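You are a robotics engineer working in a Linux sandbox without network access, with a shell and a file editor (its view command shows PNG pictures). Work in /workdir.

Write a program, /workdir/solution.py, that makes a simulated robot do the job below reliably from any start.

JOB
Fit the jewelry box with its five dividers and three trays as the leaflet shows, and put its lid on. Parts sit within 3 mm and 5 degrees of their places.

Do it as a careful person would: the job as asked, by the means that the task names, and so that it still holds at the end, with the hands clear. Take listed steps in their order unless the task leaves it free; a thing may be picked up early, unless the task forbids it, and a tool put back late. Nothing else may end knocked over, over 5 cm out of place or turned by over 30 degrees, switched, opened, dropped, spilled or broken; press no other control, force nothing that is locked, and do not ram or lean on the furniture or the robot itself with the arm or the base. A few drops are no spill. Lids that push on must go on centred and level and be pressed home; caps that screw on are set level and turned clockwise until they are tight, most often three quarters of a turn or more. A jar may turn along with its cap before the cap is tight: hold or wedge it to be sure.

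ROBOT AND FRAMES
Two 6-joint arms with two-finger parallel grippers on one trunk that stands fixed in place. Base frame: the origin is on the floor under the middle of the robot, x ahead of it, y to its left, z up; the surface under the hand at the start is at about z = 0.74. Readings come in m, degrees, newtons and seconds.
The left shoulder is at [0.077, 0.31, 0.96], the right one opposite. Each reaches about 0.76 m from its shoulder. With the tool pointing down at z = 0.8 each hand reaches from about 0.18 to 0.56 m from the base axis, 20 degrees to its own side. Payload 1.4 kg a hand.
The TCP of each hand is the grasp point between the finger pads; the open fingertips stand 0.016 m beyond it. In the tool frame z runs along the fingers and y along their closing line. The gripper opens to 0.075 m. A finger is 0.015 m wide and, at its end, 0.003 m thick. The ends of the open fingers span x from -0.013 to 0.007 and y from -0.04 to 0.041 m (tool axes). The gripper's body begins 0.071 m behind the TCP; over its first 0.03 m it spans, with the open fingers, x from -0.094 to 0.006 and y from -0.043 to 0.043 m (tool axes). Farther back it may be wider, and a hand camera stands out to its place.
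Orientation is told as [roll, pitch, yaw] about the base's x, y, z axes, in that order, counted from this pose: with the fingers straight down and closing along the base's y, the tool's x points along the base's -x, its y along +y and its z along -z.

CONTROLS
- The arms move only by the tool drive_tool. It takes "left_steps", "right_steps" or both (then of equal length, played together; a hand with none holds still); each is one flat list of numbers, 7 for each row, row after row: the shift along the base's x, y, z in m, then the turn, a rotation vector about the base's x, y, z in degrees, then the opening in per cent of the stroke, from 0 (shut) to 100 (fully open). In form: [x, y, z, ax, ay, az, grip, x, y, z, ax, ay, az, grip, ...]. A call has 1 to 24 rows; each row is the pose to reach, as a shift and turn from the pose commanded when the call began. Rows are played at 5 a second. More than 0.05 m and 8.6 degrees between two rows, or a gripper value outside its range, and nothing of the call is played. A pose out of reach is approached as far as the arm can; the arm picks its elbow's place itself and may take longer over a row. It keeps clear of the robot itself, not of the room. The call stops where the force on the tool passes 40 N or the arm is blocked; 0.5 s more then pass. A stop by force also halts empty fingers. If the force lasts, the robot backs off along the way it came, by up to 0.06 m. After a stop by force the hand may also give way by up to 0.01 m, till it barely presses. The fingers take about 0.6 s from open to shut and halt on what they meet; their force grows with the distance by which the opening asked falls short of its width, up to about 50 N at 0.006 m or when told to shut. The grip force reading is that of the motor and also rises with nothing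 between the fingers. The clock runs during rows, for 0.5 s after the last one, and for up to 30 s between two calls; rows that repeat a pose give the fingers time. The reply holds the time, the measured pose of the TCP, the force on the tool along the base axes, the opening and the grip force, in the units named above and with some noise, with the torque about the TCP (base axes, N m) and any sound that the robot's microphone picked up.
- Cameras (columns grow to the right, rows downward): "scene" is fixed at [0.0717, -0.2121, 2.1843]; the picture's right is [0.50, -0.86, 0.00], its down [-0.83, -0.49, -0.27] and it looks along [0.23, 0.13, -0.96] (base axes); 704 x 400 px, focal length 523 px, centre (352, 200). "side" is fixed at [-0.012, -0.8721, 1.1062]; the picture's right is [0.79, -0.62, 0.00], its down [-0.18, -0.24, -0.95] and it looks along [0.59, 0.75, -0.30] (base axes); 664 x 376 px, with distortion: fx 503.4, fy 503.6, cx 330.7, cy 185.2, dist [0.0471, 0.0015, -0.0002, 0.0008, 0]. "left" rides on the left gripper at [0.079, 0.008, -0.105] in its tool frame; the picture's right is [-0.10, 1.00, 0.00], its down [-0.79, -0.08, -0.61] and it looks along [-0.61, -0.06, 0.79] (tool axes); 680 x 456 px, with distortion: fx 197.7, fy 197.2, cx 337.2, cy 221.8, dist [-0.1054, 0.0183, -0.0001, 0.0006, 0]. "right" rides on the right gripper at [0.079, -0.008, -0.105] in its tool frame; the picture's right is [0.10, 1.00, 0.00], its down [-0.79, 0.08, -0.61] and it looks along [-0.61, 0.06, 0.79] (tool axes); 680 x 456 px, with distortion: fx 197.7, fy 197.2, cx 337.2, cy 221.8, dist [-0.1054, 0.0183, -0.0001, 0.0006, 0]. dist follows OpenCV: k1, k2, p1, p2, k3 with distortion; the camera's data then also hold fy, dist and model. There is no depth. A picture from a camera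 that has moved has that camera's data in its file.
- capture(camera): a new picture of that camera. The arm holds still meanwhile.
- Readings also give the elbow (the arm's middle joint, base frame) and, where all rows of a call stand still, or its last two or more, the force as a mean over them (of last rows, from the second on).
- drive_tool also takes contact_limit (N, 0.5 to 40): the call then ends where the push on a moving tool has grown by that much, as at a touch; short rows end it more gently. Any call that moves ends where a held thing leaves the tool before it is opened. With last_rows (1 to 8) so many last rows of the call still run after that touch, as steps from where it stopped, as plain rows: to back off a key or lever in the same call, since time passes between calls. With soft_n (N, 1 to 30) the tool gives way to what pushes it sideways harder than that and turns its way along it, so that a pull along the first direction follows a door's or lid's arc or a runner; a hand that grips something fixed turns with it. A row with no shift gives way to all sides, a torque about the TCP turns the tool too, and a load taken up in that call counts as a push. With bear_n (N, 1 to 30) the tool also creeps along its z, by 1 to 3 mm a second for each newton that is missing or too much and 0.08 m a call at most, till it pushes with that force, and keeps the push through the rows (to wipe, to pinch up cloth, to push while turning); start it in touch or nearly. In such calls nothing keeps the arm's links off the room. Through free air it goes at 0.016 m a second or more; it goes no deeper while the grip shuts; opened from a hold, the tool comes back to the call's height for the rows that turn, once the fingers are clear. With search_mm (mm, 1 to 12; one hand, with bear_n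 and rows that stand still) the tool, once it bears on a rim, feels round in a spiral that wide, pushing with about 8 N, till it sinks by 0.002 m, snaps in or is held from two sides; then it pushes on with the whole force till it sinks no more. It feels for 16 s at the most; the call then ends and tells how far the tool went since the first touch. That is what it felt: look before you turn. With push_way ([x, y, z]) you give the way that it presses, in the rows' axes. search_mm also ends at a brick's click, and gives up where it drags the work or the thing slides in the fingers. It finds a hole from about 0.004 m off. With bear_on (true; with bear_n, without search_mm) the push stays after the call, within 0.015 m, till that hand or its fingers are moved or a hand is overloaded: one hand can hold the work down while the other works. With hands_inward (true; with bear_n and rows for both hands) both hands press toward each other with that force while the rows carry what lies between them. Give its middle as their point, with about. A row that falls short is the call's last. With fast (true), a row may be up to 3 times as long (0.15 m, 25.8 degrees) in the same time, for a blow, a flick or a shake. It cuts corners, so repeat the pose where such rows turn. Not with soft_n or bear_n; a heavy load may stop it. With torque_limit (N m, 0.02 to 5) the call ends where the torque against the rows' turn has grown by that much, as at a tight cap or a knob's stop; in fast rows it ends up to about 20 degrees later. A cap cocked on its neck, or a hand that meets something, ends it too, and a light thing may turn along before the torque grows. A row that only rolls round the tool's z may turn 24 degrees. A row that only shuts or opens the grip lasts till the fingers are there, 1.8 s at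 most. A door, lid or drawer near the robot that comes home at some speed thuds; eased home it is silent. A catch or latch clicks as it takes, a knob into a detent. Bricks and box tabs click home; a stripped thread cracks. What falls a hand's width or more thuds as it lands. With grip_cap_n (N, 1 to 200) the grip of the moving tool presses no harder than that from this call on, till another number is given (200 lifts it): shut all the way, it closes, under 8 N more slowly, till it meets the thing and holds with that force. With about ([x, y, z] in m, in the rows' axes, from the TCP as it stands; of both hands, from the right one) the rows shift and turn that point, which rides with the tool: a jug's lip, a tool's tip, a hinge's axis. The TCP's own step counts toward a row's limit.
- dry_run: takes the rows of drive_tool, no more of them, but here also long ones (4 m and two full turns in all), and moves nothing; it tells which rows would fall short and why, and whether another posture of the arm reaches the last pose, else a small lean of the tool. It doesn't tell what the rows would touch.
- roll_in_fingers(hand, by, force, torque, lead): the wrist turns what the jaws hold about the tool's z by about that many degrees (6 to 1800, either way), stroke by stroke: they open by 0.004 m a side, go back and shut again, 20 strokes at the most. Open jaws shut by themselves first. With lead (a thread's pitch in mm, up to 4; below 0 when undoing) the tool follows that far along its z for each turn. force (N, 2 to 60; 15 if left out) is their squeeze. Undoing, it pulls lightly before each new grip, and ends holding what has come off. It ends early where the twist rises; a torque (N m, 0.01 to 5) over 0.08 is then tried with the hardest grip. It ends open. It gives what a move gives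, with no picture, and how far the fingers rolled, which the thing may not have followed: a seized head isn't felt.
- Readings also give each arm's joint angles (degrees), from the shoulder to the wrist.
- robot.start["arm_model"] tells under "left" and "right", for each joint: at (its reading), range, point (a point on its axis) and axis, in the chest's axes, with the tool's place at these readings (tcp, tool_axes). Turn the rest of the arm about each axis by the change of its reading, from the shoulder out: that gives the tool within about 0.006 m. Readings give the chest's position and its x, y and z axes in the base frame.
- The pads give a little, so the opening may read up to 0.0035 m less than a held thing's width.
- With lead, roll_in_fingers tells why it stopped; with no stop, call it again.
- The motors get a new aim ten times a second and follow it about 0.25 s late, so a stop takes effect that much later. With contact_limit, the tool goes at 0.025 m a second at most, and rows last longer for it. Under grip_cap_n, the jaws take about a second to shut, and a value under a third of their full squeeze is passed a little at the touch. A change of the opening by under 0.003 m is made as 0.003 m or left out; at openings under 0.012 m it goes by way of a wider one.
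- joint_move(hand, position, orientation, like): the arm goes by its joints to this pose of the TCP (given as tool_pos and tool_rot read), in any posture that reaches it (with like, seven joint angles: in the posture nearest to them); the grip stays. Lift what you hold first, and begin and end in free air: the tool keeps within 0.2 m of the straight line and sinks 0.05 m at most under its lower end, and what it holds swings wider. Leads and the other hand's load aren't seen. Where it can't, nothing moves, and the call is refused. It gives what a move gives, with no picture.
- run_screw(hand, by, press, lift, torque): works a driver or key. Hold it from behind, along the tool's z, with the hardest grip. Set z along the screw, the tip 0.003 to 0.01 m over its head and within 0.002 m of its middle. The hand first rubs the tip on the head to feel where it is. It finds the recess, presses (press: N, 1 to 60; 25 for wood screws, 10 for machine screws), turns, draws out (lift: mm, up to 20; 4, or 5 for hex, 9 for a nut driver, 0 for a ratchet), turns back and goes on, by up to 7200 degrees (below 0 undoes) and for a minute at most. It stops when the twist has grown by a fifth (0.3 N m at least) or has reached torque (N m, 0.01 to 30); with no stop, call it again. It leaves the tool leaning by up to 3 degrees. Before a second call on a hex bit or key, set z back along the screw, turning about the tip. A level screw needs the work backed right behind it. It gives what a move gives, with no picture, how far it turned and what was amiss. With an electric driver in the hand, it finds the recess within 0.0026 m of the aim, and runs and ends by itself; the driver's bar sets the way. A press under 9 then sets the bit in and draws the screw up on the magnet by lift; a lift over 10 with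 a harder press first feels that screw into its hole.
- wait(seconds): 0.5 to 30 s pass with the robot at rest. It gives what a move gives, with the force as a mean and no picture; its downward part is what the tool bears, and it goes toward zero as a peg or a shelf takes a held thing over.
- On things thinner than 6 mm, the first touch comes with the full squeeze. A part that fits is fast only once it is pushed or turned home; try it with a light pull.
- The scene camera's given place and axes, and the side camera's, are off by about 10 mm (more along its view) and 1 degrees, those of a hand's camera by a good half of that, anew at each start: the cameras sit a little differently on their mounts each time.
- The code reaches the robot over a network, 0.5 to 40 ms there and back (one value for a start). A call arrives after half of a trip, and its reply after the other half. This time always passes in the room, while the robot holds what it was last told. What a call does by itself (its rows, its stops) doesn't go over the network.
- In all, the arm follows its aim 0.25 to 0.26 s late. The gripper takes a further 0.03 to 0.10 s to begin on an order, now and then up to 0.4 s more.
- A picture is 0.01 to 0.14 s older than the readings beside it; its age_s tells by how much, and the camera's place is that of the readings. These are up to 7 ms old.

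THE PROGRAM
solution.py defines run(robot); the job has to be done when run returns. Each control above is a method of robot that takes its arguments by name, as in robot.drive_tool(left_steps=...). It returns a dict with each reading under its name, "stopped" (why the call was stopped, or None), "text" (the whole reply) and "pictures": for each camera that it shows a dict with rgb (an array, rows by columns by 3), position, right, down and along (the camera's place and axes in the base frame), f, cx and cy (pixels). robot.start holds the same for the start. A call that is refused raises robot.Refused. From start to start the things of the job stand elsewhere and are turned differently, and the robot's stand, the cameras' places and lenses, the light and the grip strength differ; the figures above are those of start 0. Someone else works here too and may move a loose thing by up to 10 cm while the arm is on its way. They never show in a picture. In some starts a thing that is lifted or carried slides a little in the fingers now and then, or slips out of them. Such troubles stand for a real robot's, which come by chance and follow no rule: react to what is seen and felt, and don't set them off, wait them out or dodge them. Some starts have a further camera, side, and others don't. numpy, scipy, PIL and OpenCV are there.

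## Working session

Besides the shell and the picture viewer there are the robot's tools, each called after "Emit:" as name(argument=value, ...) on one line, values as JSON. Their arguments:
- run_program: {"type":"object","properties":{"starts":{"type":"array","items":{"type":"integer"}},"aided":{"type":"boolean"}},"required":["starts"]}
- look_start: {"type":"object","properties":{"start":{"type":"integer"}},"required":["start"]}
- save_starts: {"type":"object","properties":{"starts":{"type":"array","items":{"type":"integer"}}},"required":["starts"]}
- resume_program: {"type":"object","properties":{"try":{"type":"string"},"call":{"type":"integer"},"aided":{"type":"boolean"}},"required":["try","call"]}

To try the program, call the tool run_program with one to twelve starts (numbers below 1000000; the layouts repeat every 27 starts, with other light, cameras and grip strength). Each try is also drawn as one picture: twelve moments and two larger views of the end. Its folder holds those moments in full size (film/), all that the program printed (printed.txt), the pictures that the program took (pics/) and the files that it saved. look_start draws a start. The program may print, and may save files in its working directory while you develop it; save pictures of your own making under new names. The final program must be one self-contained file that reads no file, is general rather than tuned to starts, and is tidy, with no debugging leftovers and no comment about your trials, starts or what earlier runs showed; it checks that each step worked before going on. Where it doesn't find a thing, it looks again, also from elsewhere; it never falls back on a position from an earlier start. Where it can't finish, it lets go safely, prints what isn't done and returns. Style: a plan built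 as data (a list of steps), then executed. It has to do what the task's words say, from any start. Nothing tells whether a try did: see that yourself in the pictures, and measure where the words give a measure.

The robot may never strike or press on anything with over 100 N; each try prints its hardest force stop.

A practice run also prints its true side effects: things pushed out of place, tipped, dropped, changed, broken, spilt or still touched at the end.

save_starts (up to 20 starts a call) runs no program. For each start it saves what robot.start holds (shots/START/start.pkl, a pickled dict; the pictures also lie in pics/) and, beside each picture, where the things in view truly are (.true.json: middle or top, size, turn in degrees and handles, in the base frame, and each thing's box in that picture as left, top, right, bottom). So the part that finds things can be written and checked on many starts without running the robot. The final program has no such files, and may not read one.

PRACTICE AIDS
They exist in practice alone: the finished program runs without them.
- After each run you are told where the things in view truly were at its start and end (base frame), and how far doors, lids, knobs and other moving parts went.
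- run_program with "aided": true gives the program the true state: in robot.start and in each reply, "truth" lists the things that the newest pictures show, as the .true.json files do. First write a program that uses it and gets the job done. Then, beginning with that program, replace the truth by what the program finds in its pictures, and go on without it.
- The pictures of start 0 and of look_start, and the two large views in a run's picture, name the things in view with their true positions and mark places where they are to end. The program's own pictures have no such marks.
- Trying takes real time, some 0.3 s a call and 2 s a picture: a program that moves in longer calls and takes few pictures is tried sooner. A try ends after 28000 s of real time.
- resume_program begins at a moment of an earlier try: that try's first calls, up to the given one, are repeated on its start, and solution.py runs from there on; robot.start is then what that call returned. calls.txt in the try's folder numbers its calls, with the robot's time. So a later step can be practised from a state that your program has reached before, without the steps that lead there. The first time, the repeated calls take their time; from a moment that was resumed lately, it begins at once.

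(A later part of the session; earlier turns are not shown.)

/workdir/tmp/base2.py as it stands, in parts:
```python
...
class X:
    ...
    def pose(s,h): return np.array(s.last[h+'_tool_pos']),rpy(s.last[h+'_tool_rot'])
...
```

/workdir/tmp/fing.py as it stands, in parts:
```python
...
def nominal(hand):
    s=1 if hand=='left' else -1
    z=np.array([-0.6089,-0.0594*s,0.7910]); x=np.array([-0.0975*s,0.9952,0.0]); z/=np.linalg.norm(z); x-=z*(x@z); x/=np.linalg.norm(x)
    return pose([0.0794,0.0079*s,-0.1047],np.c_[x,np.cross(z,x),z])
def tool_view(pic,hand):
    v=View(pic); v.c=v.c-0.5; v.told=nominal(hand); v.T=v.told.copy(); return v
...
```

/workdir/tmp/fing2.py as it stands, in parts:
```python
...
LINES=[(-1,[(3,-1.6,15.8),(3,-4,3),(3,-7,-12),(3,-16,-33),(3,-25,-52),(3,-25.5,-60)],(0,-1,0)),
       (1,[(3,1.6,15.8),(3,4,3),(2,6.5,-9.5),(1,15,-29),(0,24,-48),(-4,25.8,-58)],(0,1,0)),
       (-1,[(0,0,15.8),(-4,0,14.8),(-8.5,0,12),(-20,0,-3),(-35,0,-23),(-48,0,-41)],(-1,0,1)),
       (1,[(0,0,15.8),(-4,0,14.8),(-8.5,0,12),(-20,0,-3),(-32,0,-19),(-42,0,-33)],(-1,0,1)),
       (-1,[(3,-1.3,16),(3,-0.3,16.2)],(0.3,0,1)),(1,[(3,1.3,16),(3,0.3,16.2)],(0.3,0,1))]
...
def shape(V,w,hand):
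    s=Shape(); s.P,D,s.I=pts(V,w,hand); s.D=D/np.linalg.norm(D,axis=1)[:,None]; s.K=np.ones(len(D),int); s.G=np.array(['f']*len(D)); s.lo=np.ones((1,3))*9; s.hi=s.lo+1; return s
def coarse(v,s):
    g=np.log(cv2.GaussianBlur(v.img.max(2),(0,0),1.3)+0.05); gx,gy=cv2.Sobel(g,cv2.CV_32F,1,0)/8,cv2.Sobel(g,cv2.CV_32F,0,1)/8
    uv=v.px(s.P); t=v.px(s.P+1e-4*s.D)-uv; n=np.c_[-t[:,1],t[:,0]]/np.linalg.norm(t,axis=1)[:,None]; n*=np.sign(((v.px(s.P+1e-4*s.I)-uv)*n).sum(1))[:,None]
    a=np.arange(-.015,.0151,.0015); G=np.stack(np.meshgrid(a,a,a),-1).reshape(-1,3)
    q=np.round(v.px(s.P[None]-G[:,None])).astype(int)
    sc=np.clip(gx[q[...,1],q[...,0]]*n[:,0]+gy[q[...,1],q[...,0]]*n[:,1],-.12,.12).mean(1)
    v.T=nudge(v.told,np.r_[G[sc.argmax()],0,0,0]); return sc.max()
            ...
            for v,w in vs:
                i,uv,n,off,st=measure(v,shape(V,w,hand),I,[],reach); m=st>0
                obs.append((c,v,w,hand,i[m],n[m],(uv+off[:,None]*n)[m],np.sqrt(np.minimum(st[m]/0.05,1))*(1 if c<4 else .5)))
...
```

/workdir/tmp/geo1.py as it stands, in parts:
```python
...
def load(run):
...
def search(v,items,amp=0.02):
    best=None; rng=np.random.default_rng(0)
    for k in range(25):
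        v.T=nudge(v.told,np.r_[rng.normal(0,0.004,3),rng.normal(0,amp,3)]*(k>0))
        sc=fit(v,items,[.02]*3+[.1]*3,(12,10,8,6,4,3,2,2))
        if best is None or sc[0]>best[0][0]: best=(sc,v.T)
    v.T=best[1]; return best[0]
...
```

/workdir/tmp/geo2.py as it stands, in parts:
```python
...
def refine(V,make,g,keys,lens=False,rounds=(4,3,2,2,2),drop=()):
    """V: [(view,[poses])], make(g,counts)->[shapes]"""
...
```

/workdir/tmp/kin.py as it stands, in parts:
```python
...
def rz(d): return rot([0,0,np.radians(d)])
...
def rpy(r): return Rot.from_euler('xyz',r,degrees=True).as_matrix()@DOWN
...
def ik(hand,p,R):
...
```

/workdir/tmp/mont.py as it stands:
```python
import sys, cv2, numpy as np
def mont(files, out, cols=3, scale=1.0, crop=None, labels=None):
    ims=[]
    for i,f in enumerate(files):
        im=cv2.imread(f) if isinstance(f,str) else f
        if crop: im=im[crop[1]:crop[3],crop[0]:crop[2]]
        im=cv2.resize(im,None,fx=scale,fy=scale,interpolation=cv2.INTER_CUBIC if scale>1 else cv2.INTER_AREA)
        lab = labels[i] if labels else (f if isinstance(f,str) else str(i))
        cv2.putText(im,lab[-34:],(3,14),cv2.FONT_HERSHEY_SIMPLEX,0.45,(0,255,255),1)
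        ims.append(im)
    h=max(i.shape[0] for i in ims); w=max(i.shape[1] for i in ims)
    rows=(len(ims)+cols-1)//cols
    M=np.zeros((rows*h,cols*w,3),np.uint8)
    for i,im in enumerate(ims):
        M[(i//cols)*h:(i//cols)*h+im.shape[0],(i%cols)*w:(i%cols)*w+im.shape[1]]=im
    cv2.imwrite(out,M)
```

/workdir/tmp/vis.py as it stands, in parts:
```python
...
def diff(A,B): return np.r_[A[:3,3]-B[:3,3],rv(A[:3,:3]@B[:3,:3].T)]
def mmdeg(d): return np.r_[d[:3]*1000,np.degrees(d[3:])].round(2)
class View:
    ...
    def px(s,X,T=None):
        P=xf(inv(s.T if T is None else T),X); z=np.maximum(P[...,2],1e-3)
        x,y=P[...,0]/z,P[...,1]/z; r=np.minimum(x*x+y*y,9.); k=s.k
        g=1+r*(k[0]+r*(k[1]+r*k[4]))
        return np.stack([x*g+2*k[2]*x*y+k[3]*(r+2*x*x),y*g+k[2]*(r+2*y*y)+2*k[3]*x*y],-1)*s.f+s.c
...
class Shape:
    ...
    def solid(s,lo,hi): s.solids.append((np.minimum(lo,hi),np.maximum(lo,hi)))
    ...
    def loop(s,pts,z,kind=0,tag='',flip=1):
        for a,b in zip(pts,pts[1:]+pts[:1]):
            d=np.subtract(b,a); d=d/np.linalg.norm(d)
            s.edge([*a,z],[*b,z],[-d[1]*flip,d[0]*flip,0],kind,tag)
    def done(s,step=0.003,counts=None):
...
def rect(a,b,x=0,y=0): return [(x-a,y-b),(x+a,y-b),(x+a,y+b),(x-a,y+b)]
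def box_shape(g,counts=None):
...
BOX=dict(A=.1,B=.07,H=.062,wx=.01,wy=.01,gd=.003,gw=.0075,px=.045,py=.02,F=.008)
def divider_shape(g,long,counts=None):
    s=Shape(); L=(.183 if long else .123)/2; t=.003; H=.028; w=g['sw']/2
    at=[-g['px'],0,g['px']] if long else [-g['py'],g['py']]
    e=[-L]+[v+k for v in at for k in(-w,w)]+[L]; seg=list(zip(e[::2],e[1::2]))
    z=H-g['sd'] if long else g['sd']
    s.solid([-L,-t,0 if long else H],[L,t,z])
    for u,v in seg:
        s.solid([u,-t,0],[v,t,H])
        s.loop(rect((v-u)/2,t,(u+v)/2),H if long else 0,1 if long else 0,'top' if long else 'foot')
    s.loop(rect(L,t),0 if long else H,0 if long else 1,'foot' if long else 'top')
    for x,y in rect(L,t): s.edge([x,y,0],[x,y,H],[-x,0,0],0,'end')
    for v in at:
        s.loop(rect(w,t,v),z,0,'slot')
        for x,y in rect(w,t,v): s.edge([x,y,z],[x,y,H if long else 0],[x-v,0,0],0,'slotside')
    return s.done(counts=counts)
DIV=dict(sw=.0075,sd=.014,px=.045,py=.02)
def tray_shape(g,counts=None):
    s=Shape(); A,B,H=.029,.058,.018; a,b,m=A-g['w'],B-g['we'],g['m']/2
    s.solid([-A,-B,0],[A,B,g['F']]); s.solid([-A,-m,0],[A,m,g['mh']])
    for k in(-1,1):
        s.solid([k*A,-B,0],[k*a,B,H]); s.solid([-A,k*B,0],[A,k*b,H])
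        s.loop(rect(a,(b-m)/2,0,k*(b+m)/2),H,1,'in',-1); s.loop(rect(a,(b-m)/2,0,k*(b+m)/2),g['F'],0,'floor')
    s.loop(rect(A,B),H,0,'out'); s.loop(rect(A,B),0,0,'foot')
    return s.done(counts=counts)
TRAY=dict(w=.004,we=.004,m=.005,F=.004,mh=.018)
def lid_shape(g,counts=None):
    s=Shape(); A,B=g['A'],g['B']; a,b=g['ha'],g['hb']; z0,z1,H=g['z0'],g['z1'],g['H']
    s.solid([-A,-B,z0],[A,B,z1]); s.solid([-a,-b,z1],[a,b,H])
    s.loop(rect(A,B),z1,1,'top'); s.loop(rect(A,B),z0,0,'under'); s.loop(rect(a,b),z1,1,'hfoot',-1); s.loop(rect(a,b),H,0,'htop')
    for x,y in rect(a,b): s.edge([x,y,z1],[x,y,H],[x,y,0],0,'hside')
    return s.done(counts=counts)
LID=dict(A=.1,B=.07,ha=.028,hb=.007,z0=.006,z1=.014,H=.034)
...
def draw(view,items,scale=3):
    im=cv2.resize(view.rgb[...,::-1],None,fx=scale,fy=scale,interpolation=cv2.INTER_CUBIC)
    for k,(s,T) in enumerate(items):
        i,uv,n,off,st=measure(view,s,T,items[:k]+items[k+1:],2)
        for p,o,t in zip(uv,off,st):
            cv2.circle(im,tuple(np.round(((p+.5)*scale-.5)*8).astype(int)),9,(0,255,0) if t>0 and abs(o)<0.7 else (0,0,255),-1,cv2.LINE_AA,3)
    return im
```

View /workdir/tmp/a.png

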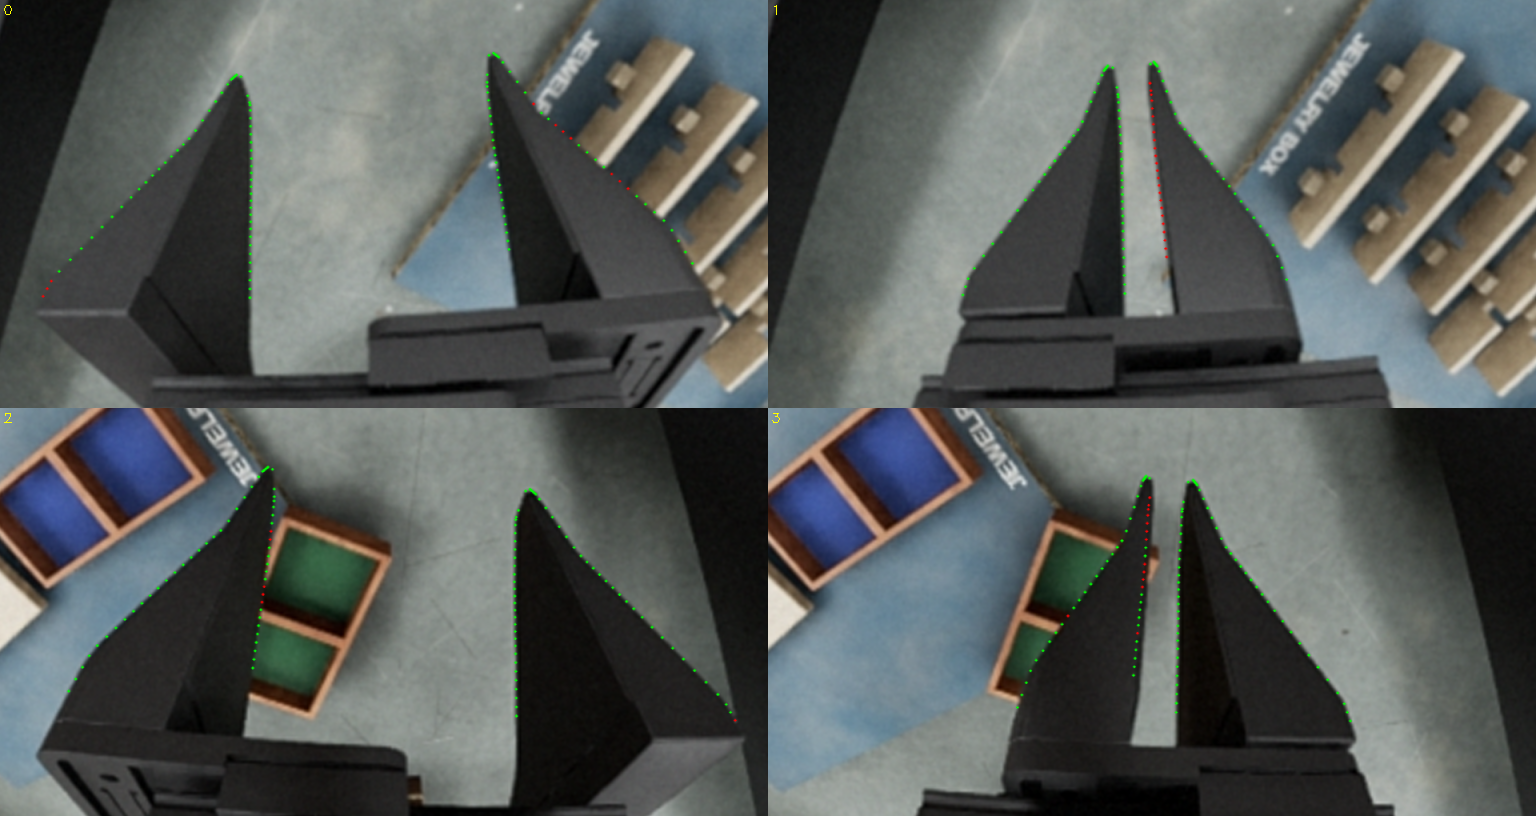

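```bash
cd /workdir; sed -i 's/i,uv,n,off,st=measure(v,shape(V,w,hand),I,\[\],reach); m=st>0$/i,uv,n,off,st=measure(v,shape(V,w,hand),I,[],reach); m=(st>0)\&~((J[i]>=12)\&(J[i]<24)\&(w\/2-S[i,2]*abs(v.T[1,3])<0.006))/' tmp/fing2.py; python3 tmp/fing2.py | tail -10
cat > tmp/grip.py <<'EOF'
import sys; sys.path.insert(0,'tmp')
from fing2 import *
from kin import ik,fk
VF=pickle.load(open('tmp/fingV.pkl','rb'))
def calib(pic,hand,w=0.075):
    v=tool_view(pic,hand); s=shape(VF,w,hand); coarse(v,s); sc=fit(v,[(s,np.eye(4))],[.005]*3+[.002]*3,(4,3,2,2)); return v.T,sc
def gmask(v,C,w):
    m=np.zeros((v.h,v.w),np.uint8)
    hulls=[[(6,0,16),(6,2.5,16),(-7,0,15),(-7,2.5,15),(6,7.6,-13),(6,0,-13),(-30,0,-13)],[(6,0,-13),(6,7.6,-13),(-30,0,-13),(6,26,-55),(6,0,-55),(-62,0,-55),(6,26,-70)]]
    sets=[np.array(h)*[1e-3,s*1e-3,1e-3]+[0,s*w/2,0] for h in hulls for s in(-1,1)]
    sets.append(np.array([(x,y,z) for x in(-.06,.007) for y in(-.05,0,.05) for z in(-.059,-.1)]))
    sets.append(np.array([(x,y,z) for x in(-.05,-.01) for y in(-.035,.035) for z in(-.09,-.16)]))
    for P in sets: cv2.fillConvexPoly(m,cv2.convexHull(np.round(v.px(P,C)).astype(np.int32)),1)
    v.free=cv2.dilate(m,np.ones((7,7)))==0
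def hand_view(entry,hand,C,shift=-0.5):
    pic,r=entry[:2]; v=View(pic); v.c=v.c+shift
    v.tool=pose(r[hand+'_tool_pos'],rpy(r[hand+'_tool_rot'])); v.told=v.tool@C; v.T=v.told.copy(); gmask(v,C,r[hand+'_gripper_width']); v.C=C; v.hand=hand; return v
BOX.update(wx=.0105,wy=.0105,gw=.0074,py=.0205,F=.0087)
if __name__=='__main__':
    out=[]
    for run,T in(('006_start3',pose([.455,.001,.74],rz(-109))),('006_start6',pose([.488,-.006,.74],rz(-121)))):
        D=load(run); names=list(D)
        for hand,k in(('left',1),('right',17)):
            C,sc=calib(D[names[k]][0],hand); print(run,hand,sc,mmdeg(diff(C,nominal(hand)))); V=[]
            for n in names[k+4:k+16]:
                v=hand_view(D[n],hand,C); it=[(box_shape(BOX),T)]; sc=search(v,it,0.03); V.append((v,[T]))
                tt=v.T@inv(C); q=ik(hand,v.tool[:3,3],v.tool[:3,:3])[0]
                print(n,'%.2f %d'%sc,mmdeg(diff(tt,v.tool)),'q',q.round(0),'dq',(ik(hand,tt[:3,3],tt[:3,:3])[0]-q).round(1))
            out.append(V)
    pickle.dump(out,open('tmp/boxviews2.pkl','wb'))
EOF
python3 tmp/grip.py
```

```text
[[5.3, -2.2, 15.8], [5.6, -3.4, 10.6], [5.8, -7.4, -12.9], [6.0, -15.4, -32.8], [6.0, -24.8, -55.1], [5.8, -25.1, -60.2], [5.2, 2.2, 16.0], [5.6, 3.2, 12.0], [5.7, 7.7, -13.0], [5.9, 16.2, -33.5], [5.5, 23.5, -50.5], [3.7, 25.1, -59.6], [0.0, -0.2, 14.6], [-4.3, -0.1, 14.2], [-6.1, -0.2, 13.8], [-18.3, -0.2, 0.5], [-32.7, -1.1, -16.0], [-45.4, -1.6, -32.2], [0.3, 0.2, 14.3], [-3.9, 0.2, 14.3], [-6.3, 0.2, 13.3], [-17.8, 0.2, -0.0], [-31.2, 1.1, -15.2], [-40.6, 1.4, -28.5], [5.0, -1.0, 14.7], [5.0, -0.0, 14.9], [4.0, 1.4, 16.5], [4.0, 0.4, 16.7]]
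[[ 3.92  3.86 -0.43 -0.17  0.15  0.01]
 [ 3.8  -7.69  3.78 -0.17 -0.08 -0.25]
 [-8.17 -3.03 -0.91  0.75 -0.43  0.7 ]
 [-2.39 -4.28 -1.08  0.39  0.12 -0.34]
 [-6.73 -0.3   4.93  0.21  0.05 -0.05]
 [ 5.12 -5.59 -9.68  0.17 -0.05  0.02]
 [ 4.04 -1.92 -6.69  0.48 -0.02 -0.13]
 [ 3.63  5.98 -7.96  0.03  0.07 -0.17]]
[-1.2119 -0.4033 -0.5441 -0.0013 -0.0215  0.0009] [4.7954 3.5993 5.353  0.3044 0.2676 0.2022] [12.08  8.37 10.7   0.8   0.77  0.7 ]
006_start3 left (np.float64(0.9217391304347826), 115) [ 4.07  4.06 -0.16 -0.04  0.02  0.01]
017_left 0.91 665 [-2.44  0.48 -1.69 -0.11 -0.09  4.46] q [37. 58. 35. 76. 91.  6.] dq [ 0.  -1.8  3.7 -2.   0.8  4.4]
019_left 0.82 644 [-2.05  3.06 -1.42  0.29 -0.66  4.79] q [ 40.  65.  31.  79.  89. -19.] dq [-0.2 -2.7  5.5 -3.2  1.1  4.6]
021_left 0.72 486 [-2.84  5.06 -2.33  0.91 -0.36  4.78] q [ 42.  55.  53.  69.  87. -47.] dq [-0.1 -0.7  1.9 -1.1  1.1  4.6]
023_left 0.78 514 [-2.57  4.94 -3.13  0.85 -0.12  4.7 ] q [ 45.  53.  60.  61.  84. -45.] dq [-0.1 -0.6  1.9 -1.2  1.2  4.5]
026_left 0.71 590 [-2.46  5.65 -3.26 -0.08 -0.95  4.67] q [ 47.  49.  63.  68.  89. -63.] dq [-0.2 -1.4  3.3 -2.7  0.7  4.4]
028_left 0.84 622 [-3.71  0.63 -1.9  -0.12  0.32  4.22] q [37. 52. 62. 52. 88. -8.] dq [ 0.1 -0.7  1.7 -0.9  0.8  4.2]
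030_left 0.82 620 [-2.08 -1.32 -2.13 -0.58 -0.13  4.09] q [ 36.  45.  74.  45. 101.  34.] dq [ 0.2 -0.2  0.8 -0.2  0.8  4.3]
033_left 0.85 629 [-0.29 -0.89 -1.51 -0.03 -0.45  4.29] q [33. 43. 75. 55. 98. 47.] dq [ 0.1 -0.2  0.7 -0.2  0.8  4.4]
035_left 0.88 574 [-1.7  -1.74  0.29  0.76 -0.4   4.54] q [31. 29. 87. 64. 91. 31.] dq [ 0.3 -0.5  0.6  0.   0.9  4.8]
037_left 0.96 155 [-1.05  3.79 -0.4  -0.12 -0.08  4.11] q [35. 35. 94. 52. 91. -4.] dq [-0.8 -0.6  1.1 -0.6 -0.1  3.3]
050_left 0.90 535 [-2.6   3.76 -1.77  0.16 -0.86  4.69] q [ 40.  37.  82.  63.  92. -50.] dq [-0.3 -0.6  1.5 -1.2  0.5  4.4]
065_left 0.88 546 [-4.11  3.04 -0.68  0.4  -0.78  4.46] q [ 37.  40.  78.  60.  89. -53.] dq [ 0.1 -0.9  1.7 -1.2  0.9  4.5]
006_start3 right (np.float64(0.9565217391304348), 115) [ 3.89 -6.97  3.44 -0.01 -0.01  0.01]
084_right 0.85 565 [-2.4   4.6   3.07  1.97 -2.35 -1.09] q [37. 59. 33. 77. 91.  6.] dq [ 0.5 -6.  10.7 -7.7  0.2  1.6]
086_right 0.86 531 [-2.96  1.45 -0.57  1.2  -1.8  -1.45] q [ 40.  62.  36.  77.  89. -19.] dq [ 0.4 -4.9  9.3 -6.6  0.4  1.8]
088_right 0.81 559 [-2.71  0.85 -1.96  1.1  -1.63 -1.43] q [ 42.  56.  52.  70.  87. -47.] dq [ 0.3 -3.   5.9 -4.9  0.4  1.7]
090_right 0.79 486 [-3.73  2.09 -1.48  0.89 -1.41 -1.13] q [ 45.  53.  60.  61.  83. -45.] dq [ 0.6 -2.2  4.4 -4.   0.6  1.7]
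093_right 0.79 551 [-3.22  2.19 -1.87  1.15 -1.43 -1.48] q [ 47.  49.  63.  68.  90. -62.] dq [ 0.5 -1.9  3.8 -3.7  0.3  2. ]
095_right 0.79 584 [-3.22  3.91  0.72  1.21 -1.3  -0.94] q [37. 52. 62. 52. 88. -8.] dq [ 0.5 -2.2  3.9 -3.6  0.2  1.5]
097_right 0.84 616 [-2.95  4.66  0.39  1.53 -1.93 -0.71] q [ 37.  46.  73.  46. 101.  34.] dq [ 0.7 -2.2  4.1 -4.1  0.3  1.4]
100_right 0.89 611 [-1.2   3.34 -0.32  1.12 -2.2  -0.98] q [33. 43. 75. 55. 98. 47.] dq [ 0.5 -2.2  3.9 -3.9  0.5  1.5]
102_right 0.94 587 [-1.45  3.56 -0.73  1.   -2.25 -1.03] q [31. 29. 87. 64. 91. 32.] dq [ 0.6 -2.2  3.2 -3.4  0.3  1.6]
104_right 0.93 259 [-1.05  1.57 -0.71  1.   -2.11 -1.19] q [35. 35. 94. 52. 91. -4.] dq [ 0.3 -2.   3.  -3.3  0.4  1.5]
117_right 0.89 560 [-2.12  1.99 -1.1   1.38 -1.71 -1.3 ] q [ 40.  37.  82.  63.  92. -50.] dq [ 0.3 -1.9  3.1 -3.3  0.   1.6]
132_right 0.86 564 [-2.73  2.67  0.02  1.15 -1.7  -1.04] q [ 37.  40.  78.  61.  89. -53.] dq [ 0.5 -2.   3.2 -3.3  0.2  1.5]
006_start6 left (np.float64(0.9043478260869565), 115) [-8.66 -5.49 -1.7   0.05 -0.04 -0.01]
017_left 0.39 653 [ 28.85 -20.89  18.22   3.22   8.35   1.13] q [36. 60. 32. 78. 91.  5.] dq [ -0.7  10.  -18.   16.7  -2.1   0.6]
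019_left 0.86 619 [-6.13 -5.88 -0.47 -3.34 -2.35  1.41] q [ 38.  64.  33.  78.  88. -21.] dq [  0.5  -8.5  16.1 -11.6  -0.9   2. ]
021_left 0.83 532 [-6.65 -5.09 -1.33 -3.05 -2.08  1.39] q [ 40.  64.  36.  77.  87. -49.] dq [  0.6  -7.4  14.3 -10.6  -0.8   2. ]
023_left 0.85 412 [-7.79 -6.48 -0.81 -2.78 -1.64  0.88] q [ 43.  63.  42.  70.  83. -47.] dq [ 0.8 -5.7 11.1 -8.7 -0.7  1.8]
026_left 0.90 456 [-6.32 -8.36 -1.02 -2.75 -1.41  1.55] q [ 45.  58.  46.  76.  89. -65.] dq [ 0.8 -3.7  6.9 -6.2 -0.9  2.4]
028_left 0.86 581 [-6.4  -7.88  2.   -3.29 -2.48  0.43] q [ 36.  63.  41.  62.  87. -10.] dq [  0.7  -6.8  12.9 -10.1  -0.8   1.5]
030_left 0.89 590 [-5.03 -9.74  2.05 -3.25 -2.97  0.25] q [ 35.  54.  58.  52. 101.  32.] dq [ 0.9 -4.6  8.6 -8.  -0.5  1.4]
033_left 0.90 598 [-2.33 -8.72  0.53 -2.75 -3.7   0.62] q [32. 51. 61. 61. 98. 45.] dq [ 0.9 -4.6  8.3 -8.1 -0.1  1.6]
035_left 0.92 568 [-2.97 -8.28 -0.45 -2.56 -3.65  1.25] q [29. 36. 75. 68. 90. 30.] dq [ 0.9 -4.2  6.4 -6.6 -0.3  2.2]
037_left 0.99 125 [-3.17 -6.25 -0.25 -3.17 -2.78  1.27] q [33. 41. 82. 57. 90. -6.] dq [ 0.4 -3.7  5.7 -6.1 -1.1  1.7]
050_left 0.95 473 [-5.13 -8.67 -0.74 -2.96 -1.89  1.3 ] q [ 40.  37.  82.  63.  92. -50.] dq [ 0.9 -2.6  3.9 -4.6 -1.   2.2]
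065_left 0.93 511 [-5.32 -8.09  0.66 -2.84 -2.12  0.93] q [ 37.  40.  78.  61.  89. -53.] dq [ 0.9 -3.2  4.8 -5.1 -0.9  1.8]
006_start6 right (np.float64(0.8695652173913043), 115) [-2.21 -4.11 -0.4   0.1   0.   -0.05]
084_right 0.71 665 [-0.92  0.87  0.13 -1.5  -1.52 -0.27] q [34. 56. 39. 74. 90.  4.] dq [ 0.9 -0.9  1.7 -1.1  2.3  0.7]
086_right 0.76 606 [ 0.21 -1.82  0.33 -1.52 -1.37 -0.4 ] q [ 37.  62.  38.  75.  89. -22.] dq [ 0.5 -0.8  1.5 -0.9  2.1  0.7]
088_right 0.71 578 [ 0.79 -2.7  -1.1  -1.34 -1.11 -0.33] q [ 39.  64.  37.  77.  86. -50.] dq [ 0.3 -0.6  1.6 -1.   1.8  0.5]
091_right 0.69 493 [-0.48 -1.66 -1.46 -1.72 -1.1   0.04] q [ 42.  60.  48.  66.  83. -48.] dq [ 0.6  0.   0.4 -0.1  2.1  0.3]
093_right 0.73 548 [ 0.99 -0.81 -0.09 -1.25 -1.25 -0.23] q [ 44.  55.  52.  73.  90. -66.] dq [ 0.4  0.1  0.1 -0.3  1.8  0.7]
095_right 0.73 552 [-1.36 -0.52  0.49 -1.65 -1.36 -0.21] q [ 34.  60.  47.  59.  87. -11.] dq [ 0.7 -0.8  1.5 -0.9  2.3  0.4]
098_right 0.71 584 [-2.8   0.89 -0.96 -1.72 -0.39 -0.04] q [ 34.  51.  63.  50. 101.  31.] dq [ 0.8  0.3 -0.4  0.8  1.8  0.4]
100_right 0.81 550 [-0.88  0.39 -1.2  -1.83 -1.06  0.08] q [30. 49. 64. 59. 97. 44.] dq [ 0.9 -0.1  0.3 -0.2  2.2  0.5]
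102_right 0.84 566 [-0.58  1.69  0.11 -2.15 -1.17 -0.1 ] q [28. 35. 78. 67. 90. 28.] dq [ 1.2  0.  -0.2  0.2  2.5  1.3]
104_right 0.86 161 [-0.01  3.34 -1.5  -3.7  -1.31 -1.26] q [31. 39. 86. 55. 90. -8.] dq [ 1.7  1.5 -1.8  1.3  3.8  3. ]
117_right 0.84 496 [ 1.5  -0.65  1.02 -1.26 -1.34 -0.05] q [ 40.  37.  82.  63.  92. -50.] dq [ 0.5 -0.   0.  -0.2  1.8  0.6]
132_right 0.84 541 [-0.43 -0.42  1.95 -1.57 -1.24  0.09] q [ 37.  40.  79.  60.  89. -53.] dq [ 0.8 -0.2  0.2 -0.   2.   0.6]
```

```bash
cd /workdir
cat > tmp/geo3.py <<'EOF'
import sys; sys.path.insert(0,'tmp')
from grip import *
from geo2 import refine
out=pickle.load(open('tmp/boxviews2.pkl','rb'))
mk=lambda g,c:[box_shape(g,c and c[0])]
for gam in (1.0,2.2):
  for V in out:
    V=[V[k] for k in(1,2,3,4,5,6,7,8,10)]
    for v,_ in V: v.img=cv2.GaussianBlur((v.rgb.astype(np.float32)/255)**gam*(1 if gam==1 else 2.5),(0,0),0.6)
    c0=V[0][0].c.copy()
    g=refine(V,mk,BOX,['wx','wy','gd','gw','px','py','F','B'],True,(3,2,2))
EOF
time python3 tmp/geo3.py | sed 's/np.float64//g'
```

```text
{'wx': (10.91), 'wy': (10.84), 'gd': (3.02), 'gw': (7.1), 'px': (45.08), 'py': (20.53), 'F': (9.16), 'B': (70.0)} lens [-0.0016 -0.0049  0.0064  0.0019 -0.0009 -0.0054] med 0.132
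{'wx': (10.48), 'wy': (10.8), 'gd': (2.98), 'gw': (7.22), 'px': (45.2), 'py': (20.57), 'F': (8.52), 'B': (70.21)} lens [-0.0067 -0.0029 -0.0108 -0.0026  0.0005 -0.0054] med 0.125
{'wx': (10.84), 'wy': (10.64), 'gd': (3.02), 'gw': (7.39), 'px': (45.06), 'py': (20.62), 'F': (8.53), 'B': (70.05)} lens [-0.0016 -0.0074  0.0093  0.0023 -0.0012 -0.0047] med 0.107
{'wx': (10.58), 'wy': (10.92), 'gd': (2.97), 'gw': (6.88), 'px': (45.2), 'py': (20.62), 'F': (8.2), 'B': (70.21)} lens [ 0.0058 -0.0005  0.0498 -0.0061  0.001   0.0038] med 0.17
{'wx': (10.67), 'wy': (10.54), 'gd': (3.02), 'gw': (7.76), 'px': (45.05), 'py': (20.54), 'F': (8.35), 'B': (70.08)} lens [ 0.0014 -0.0001 -0.0212 -0.      0.0008  0.0051] med 0.125
{'wx': (10.23), 'wy': (10.65), 'gd': (3.0), 'gw': (7.69), 'px': (45.29), 'py': (20.57), 'F': (7.69), 'B': (70.18)} lens [ 0.002   0.0015 -0.0062  0.0003  0.0004  0.0029] med 0.113
{'wx': (10.74), 'wy': (10.47), 'gd': (3.01), 'gw': (7.82), 'px': (44.98), 'py': (20.64), 'F': (8.24), 'B': (70.12)} lens [-0.0018  0.0017 -0.0172  0.0013 -0.0001  0.001 ] med 0.105
{'wx': (10.16), 'wy': (10.62), 'gd': (3.0), 'gw': (7.66), 'px': (45.3), 'py': (20.56), 'F': (7.64), 'B': (70.12)} lens [ 0.0005  0.0021 -0.0441  0.0005  0.0016  0.0056] med 0.15
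real	0m25.332s
user	0m42.680s
sys	0m0.272s
```

```bash
cd /workdir; cat > tmp/geo4.py <<'EOF'
import sys; sys.path.insert(0,'tmp')
from grip import *
from geo2 import refine
A=load('004_start0'); B=load('005_start0'); s0=pickle.load(open('shots/0/start.pkl','rb'))
C={h:calib(s0['pictures'][h],h)[0] for h in('left','right')}
def lin(v): v.img=cv2.GaussianBlur((v.rgb.astype(np.float32)/255)**2.2*1.5,(0,0),0.6)
ims=[]
R=rz(-97); c=np.array([0.509,0.3168,0.749])
Ts=[pose(c+R[:,1]*0.048*k,R) for k in(-2,-1,0,1,2)]
mk=lambda g,cn:[divider_shape(g,k>2,cn and cn[k]) for k in range(5)]
V=[]
for n in('006_left','008_left','011_left','013_left','015_left'):
    v=hand_view(A[n],'left',C['left']); it=list(zip(mk(DIV,None),Ts)); print(n,search(v,it),mmdeg(diff(v.T,v.told))); lin(v); V.append((v,Ts))
g=refine(V,mk,DIV,['sw','sd','px','py'],False,(3,2,2)); ims+=[draw(V[k][0],list(zip(mk(g,None),Ts)),2)[:500,300:1100] for k in(1,3)]
T=pose([.392,-.286,.749],rz(-50)); V=[]; mk=lambda g,cn:[tray_shape(g,cn and cn[0])]
for n in('030_right','032_right','035_right','037_right'):
    v=hand_view(A[n],'right',C['right']); it=[(tray_shape(TRAY),T)]; print(n,search(v,it),mmdeg(diff(v.T,v.told))); lin(v); V.append((v,[T]))
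g=refine(V,mk,TRAY,['w','we','m','F'],False,(3,2,2)); ims+=[draw(V[k][0],[(tray_shape(g),T)],2)[:500,400:1200] for k in(1,2)]
T=pose([.648,-.368,.749],rz(12)); V=[]; mk=lambda g,cn:[lid_shape(g,cn and cn[0])]
for D,n in((A,'037_right'),(A,'039_right'),(B,'039_right'),(B,'041_right')):
    v=hand_view(D[n],'right',C['right']); it=[(lid_shape(LID),T)]; print(n,search(v,it),mmdeg(diff(v.T,v.told))); lin(v); V.append((v,[T]))
g=refine(V,mk,LID,['ha','hb','z0','H'],False,(5,4,3,2,2)); ims+=[draw(V[k][0],[(lid_shape(g),T)],2)[:500,300:1100] for k in(2,3)]
mont(ims,'tmp/a.png',2,1)
EOF
time python3 tmp/geo4.py | sed 's/np.float64//g'
```

```text
006_left ((0.8811274509803921), 816) [ 3.62 -2.56  2.3  -0.77  1.95  1.66]
008_left ((0.8832417582417582), 728) [ 2.28 -3.15  0.81 -1.02  2.28  1.61]
011_left ((0.8552338530066815), 898) [-1.19  3.82 -3.   -0.1   2.18  1.98]
013_left ((0.8717339667458432), 842) [-1.55  2.53 -1.15  0.4   2.13  1.81]
015_left ((0.883054892601432), 838) [-0.25  0.62  0.97  0.97  2.13  1.92]
{'sw': (7.3), 'sd': (14.8), 'px': (45.01), 'py': (20.45)} lens [0. 0. 0. 0. 0. 0.] med 0.255
030_right ((0.9701897018970189), 369) [ 4.08  3.43  4.23 -0.75  2.39  0.1 ]
032_right ((0.9658119658119658), 351) [ 4.19  1.73  4.01 -0.78  2.18  0.09]
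035_right ((0.9782016348773842), 367) [6.28 0.19 5.13 0.84 2.4  0.54]
037_right ((0.8690476190476191), 252) [5.11 1.28 6.03 0.05 2.66 0.65]
{'w': (3.58), 'we': (3.31), 'm': (5.54), 'F': (3.53)} lens [0. 0. 0. 0. 0. 0.] med 0.103
037_right ((0.9142857142857143), 210) [ 5.85 -1.7   7.71  1.45  3.56  0.3 ]
039_right ((0.9186746987951807), 332) [ 0.68 -1.57  0.87  0.53  2.8  -0.2 ]
039_right ((0.862876254180602), 299) [-0.62  0.06  0.34 -0.02  2.46 -0.35]
041_right ((0.8128834355828221), 326) [-0.72 -0.82  1.59  0.2   2.36 -0.35]
{'ha': (27.12), 'hb': (6.98), 'z0': (5.96), 'H': (32.07)} lens [0. 0. 0. 0. 0. 0.] med 0.111
real	0m21.734s
user	0m24.972s
sys	0m0.280s
```

View /workdir/tmp/a.png

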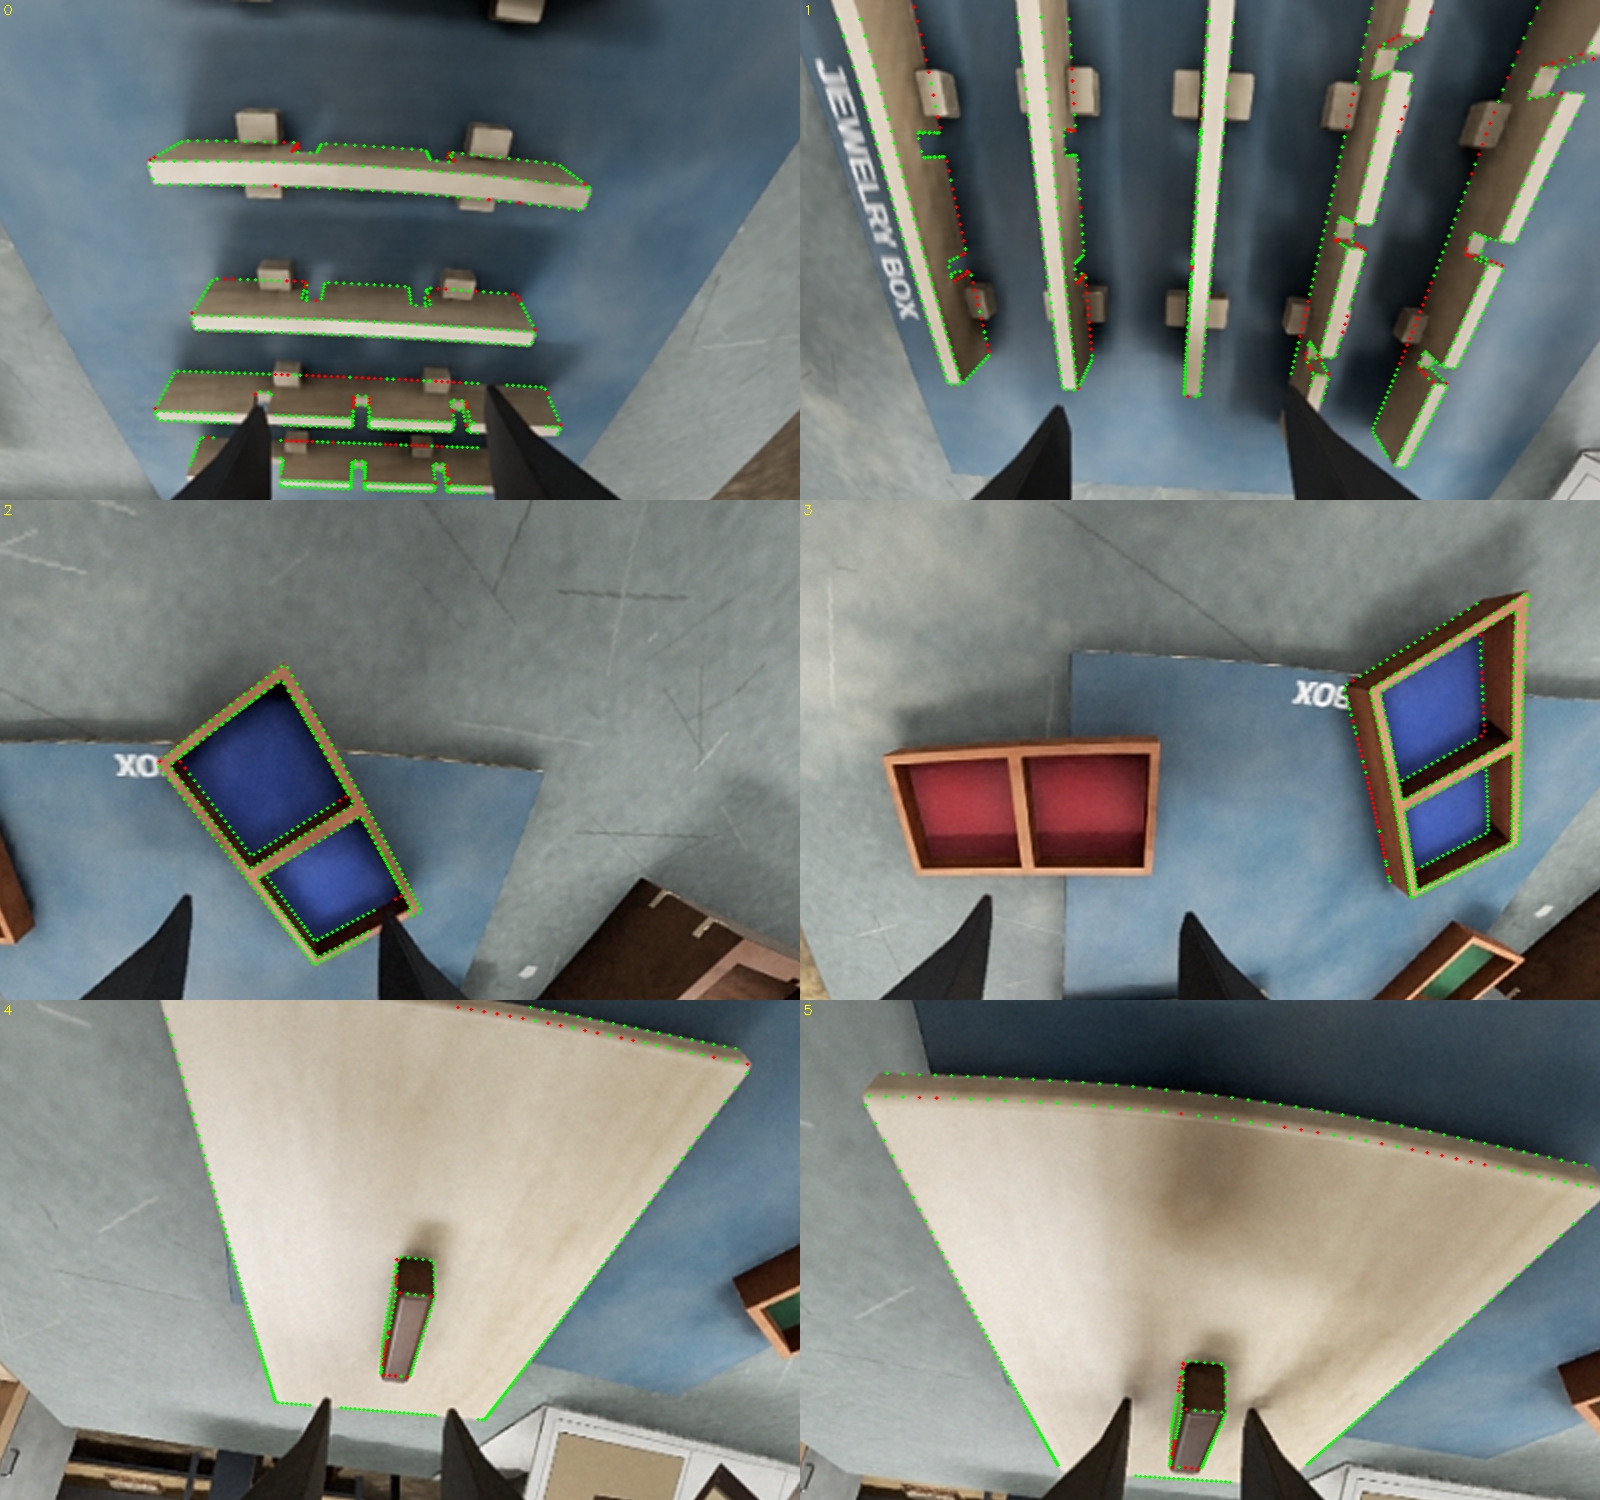

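```bash
cd /workdir; sed -i "s/L=(.183 if long else .123)\/2; t=.003; H=.028;/L=(g['LL'] if long else g['LS'])\/2; t=g['t']\/2; H=g['H'];/; s/^DIV=dict(/DIV=dict(LL=.183,LS=.123,t=.0056,H=.028,pitch=.048,bx=.032,bl=.005,b0=.0035,b1=.0095,bh=.01,/" tmp/vis.py
cat > tmp/geo5.py <<'EOF'
import sys; sys.path.insert(0,'tmp')
from grip import *
from geo2 import refine
A=load('004_start0'); s0=pickle.load(open('shots/0/start.pkl','rb'))
C={h:calib(s0['pictures'][h],h)[0] for h in('left','right')}
def lin(v): v.img=cv2.GaussianBlur((v.rgb.astype(np.float32)/255)**2.2*1.5,(0,0),0.6)
def shift(s,y): s.P=s.P+[0,y,0]; s.lo=s.lo+[0,y,0]; s.hi=s.hi+[0,y,0]; return s
def rack(g,counts):
    s=Shape()
    for k in range(-2,3):
        for x in(-g['bx'],g['bx']):
            for sg in(-1,1):
                y=k*g['pitch']+sg*(g['b0']+g['b1'])/2; r=rect(g['bl'],(g['b1']-g['b0'])/2,x,y)
                s.solid([*r[0],0],[*r[2],g['bh']]); s.loop(r,g['bh'],1,'top'); s.loop(r,0,0,'foot')
    s.loop(rect(g['BA'],g['BB'],0,g['BY']),0,0,'board')
    return s.done(counts=counts)
R=rz(-97); T=pose([0.509,0.3168,0.749],R); Ts=[T]*6
DIV.update(BA=.14,BB=.16,BY=.024)
mk=lambda g,cn:[shift(divider_shape(g,k>2,cn and cn[k]),(k-2)*g['pitch']) for k in range(5)]+[rack(g,cn and cn[5])]
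V=[]
for n in('006_left','008_left','011_left','013_left','015_left'):
    v=hand_view(A[n],'left',C['left']); it=list(zip(mk(DIV,None),Ts)); search(v,it[:5]); lin(v); V.append((v,Ts))
g=refine(V,mk,DIV,['sw','sd','px','py','t','LL','LS','H','bx','bl','b0','b1','bh','BA','BB','BY'],False,(5,4,3,2,2)); ims=[draw(V[k][0],list(zip(mk(g,None),Ts)),2)[:500,200:1100] for k in(0,3)]
mont(ims,'tmp/a.png',2,1)
EOF
time python3 tmp/geo5.py | sed 's/np.float64//g'
```

```text
{'sw': (7.25), 'sd': (14.35), 'px': (44.98), 'py': (20.42), 't': (5.63), 'LL': (182.74), 'LS': (122.44), 'H': (27.19), 'bx': (34.57), 'bl': (5.68), 'b0': (4.31), 'b1': (11.6), 'bh': (8.95), 'BA': (139.25), 'BB': (159.21), 'BY': (23.65)} lens [0. 0. 0. 0. 0. 0.] med 0.12
real	0m24.030s
user	0m27.233s
sys	0m0.288s
```

View /workdir/tmp/a.png

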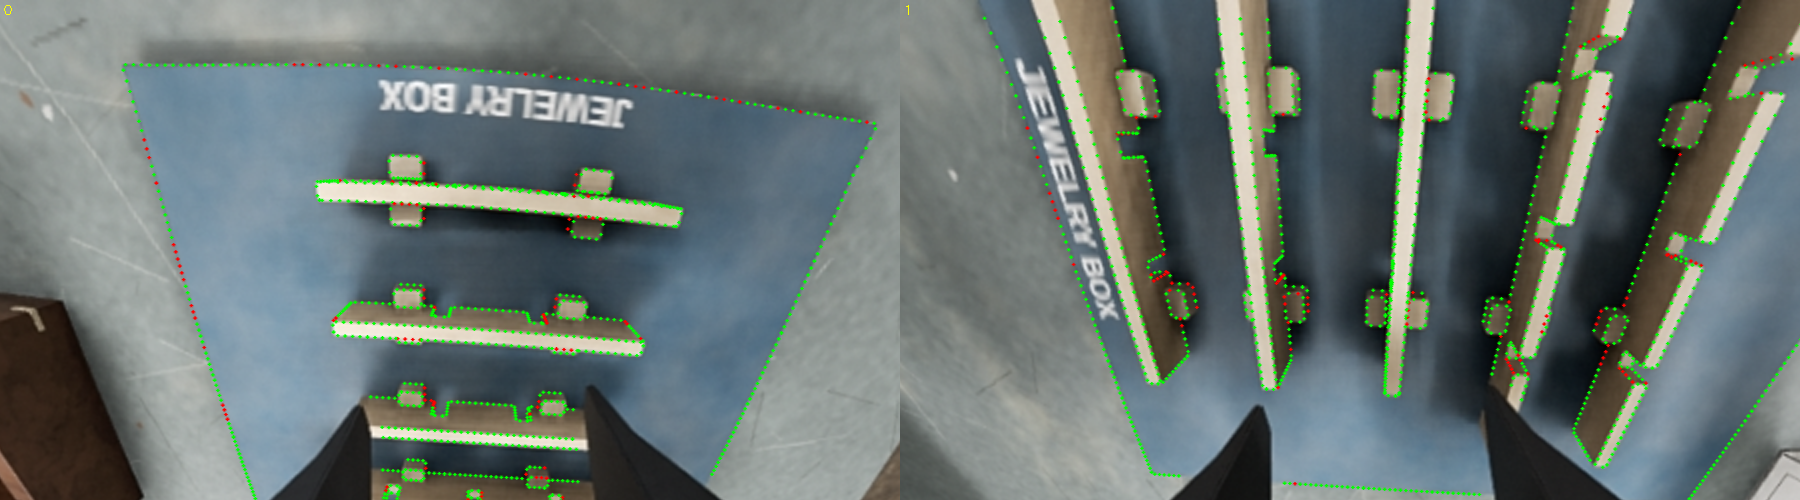

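```bash
cd /workdir
python3 - <<'EOF'
import sys,pickle; sys.path.insert(0,'tmp')
from vis import *
from mont import mont
ims=[];lf=[]
for i in range(27):
    s=pickle.load(open(f'shots/{i}/start.pkl','rb')); v=View(s['pictures']['scene'])
    xs=np.arange(1.0,0.05,-0.005); ys=np.arange(0.8,-0.8,-0.005)
    X=np.stack([*np.meshgrid(xs,ys,indexing='ij'),np.full((len(xs),len(ys)),0.745)],-1); m=v.px(X).astype(np.float32)
    im=cv2.remap(v.rgb[...,::-1].copy(),m[...,0],m[...,1],cv2.INTER_LINEAR)
    for x in(0.2,0.75): im[int((1.0-x)/.005),::3]=(0,255,255)
    ims.append(im)
    xs=np.arange(1.15,0.8,-0.002); ys=np.arange(0.1,-0.35,-0.002)
    X=np.stack([*np.meshgrid(xs,ys,indexing='ij'),np.full((len(xs),len(ys)),0.93)],-1)-[0.15,0,0]; m=v.px(X).astype(np.float32)
    lf.append(cv2.remap(v.rgb[...,::-1].copy(),m[...,0],m[...,1],cv2.INTER_CUBIC))
mont(ims,'tmp/a.png',5,1); mont(lf,'tmp/b.png',7,1)
EOF
```

```text
(no output)
```

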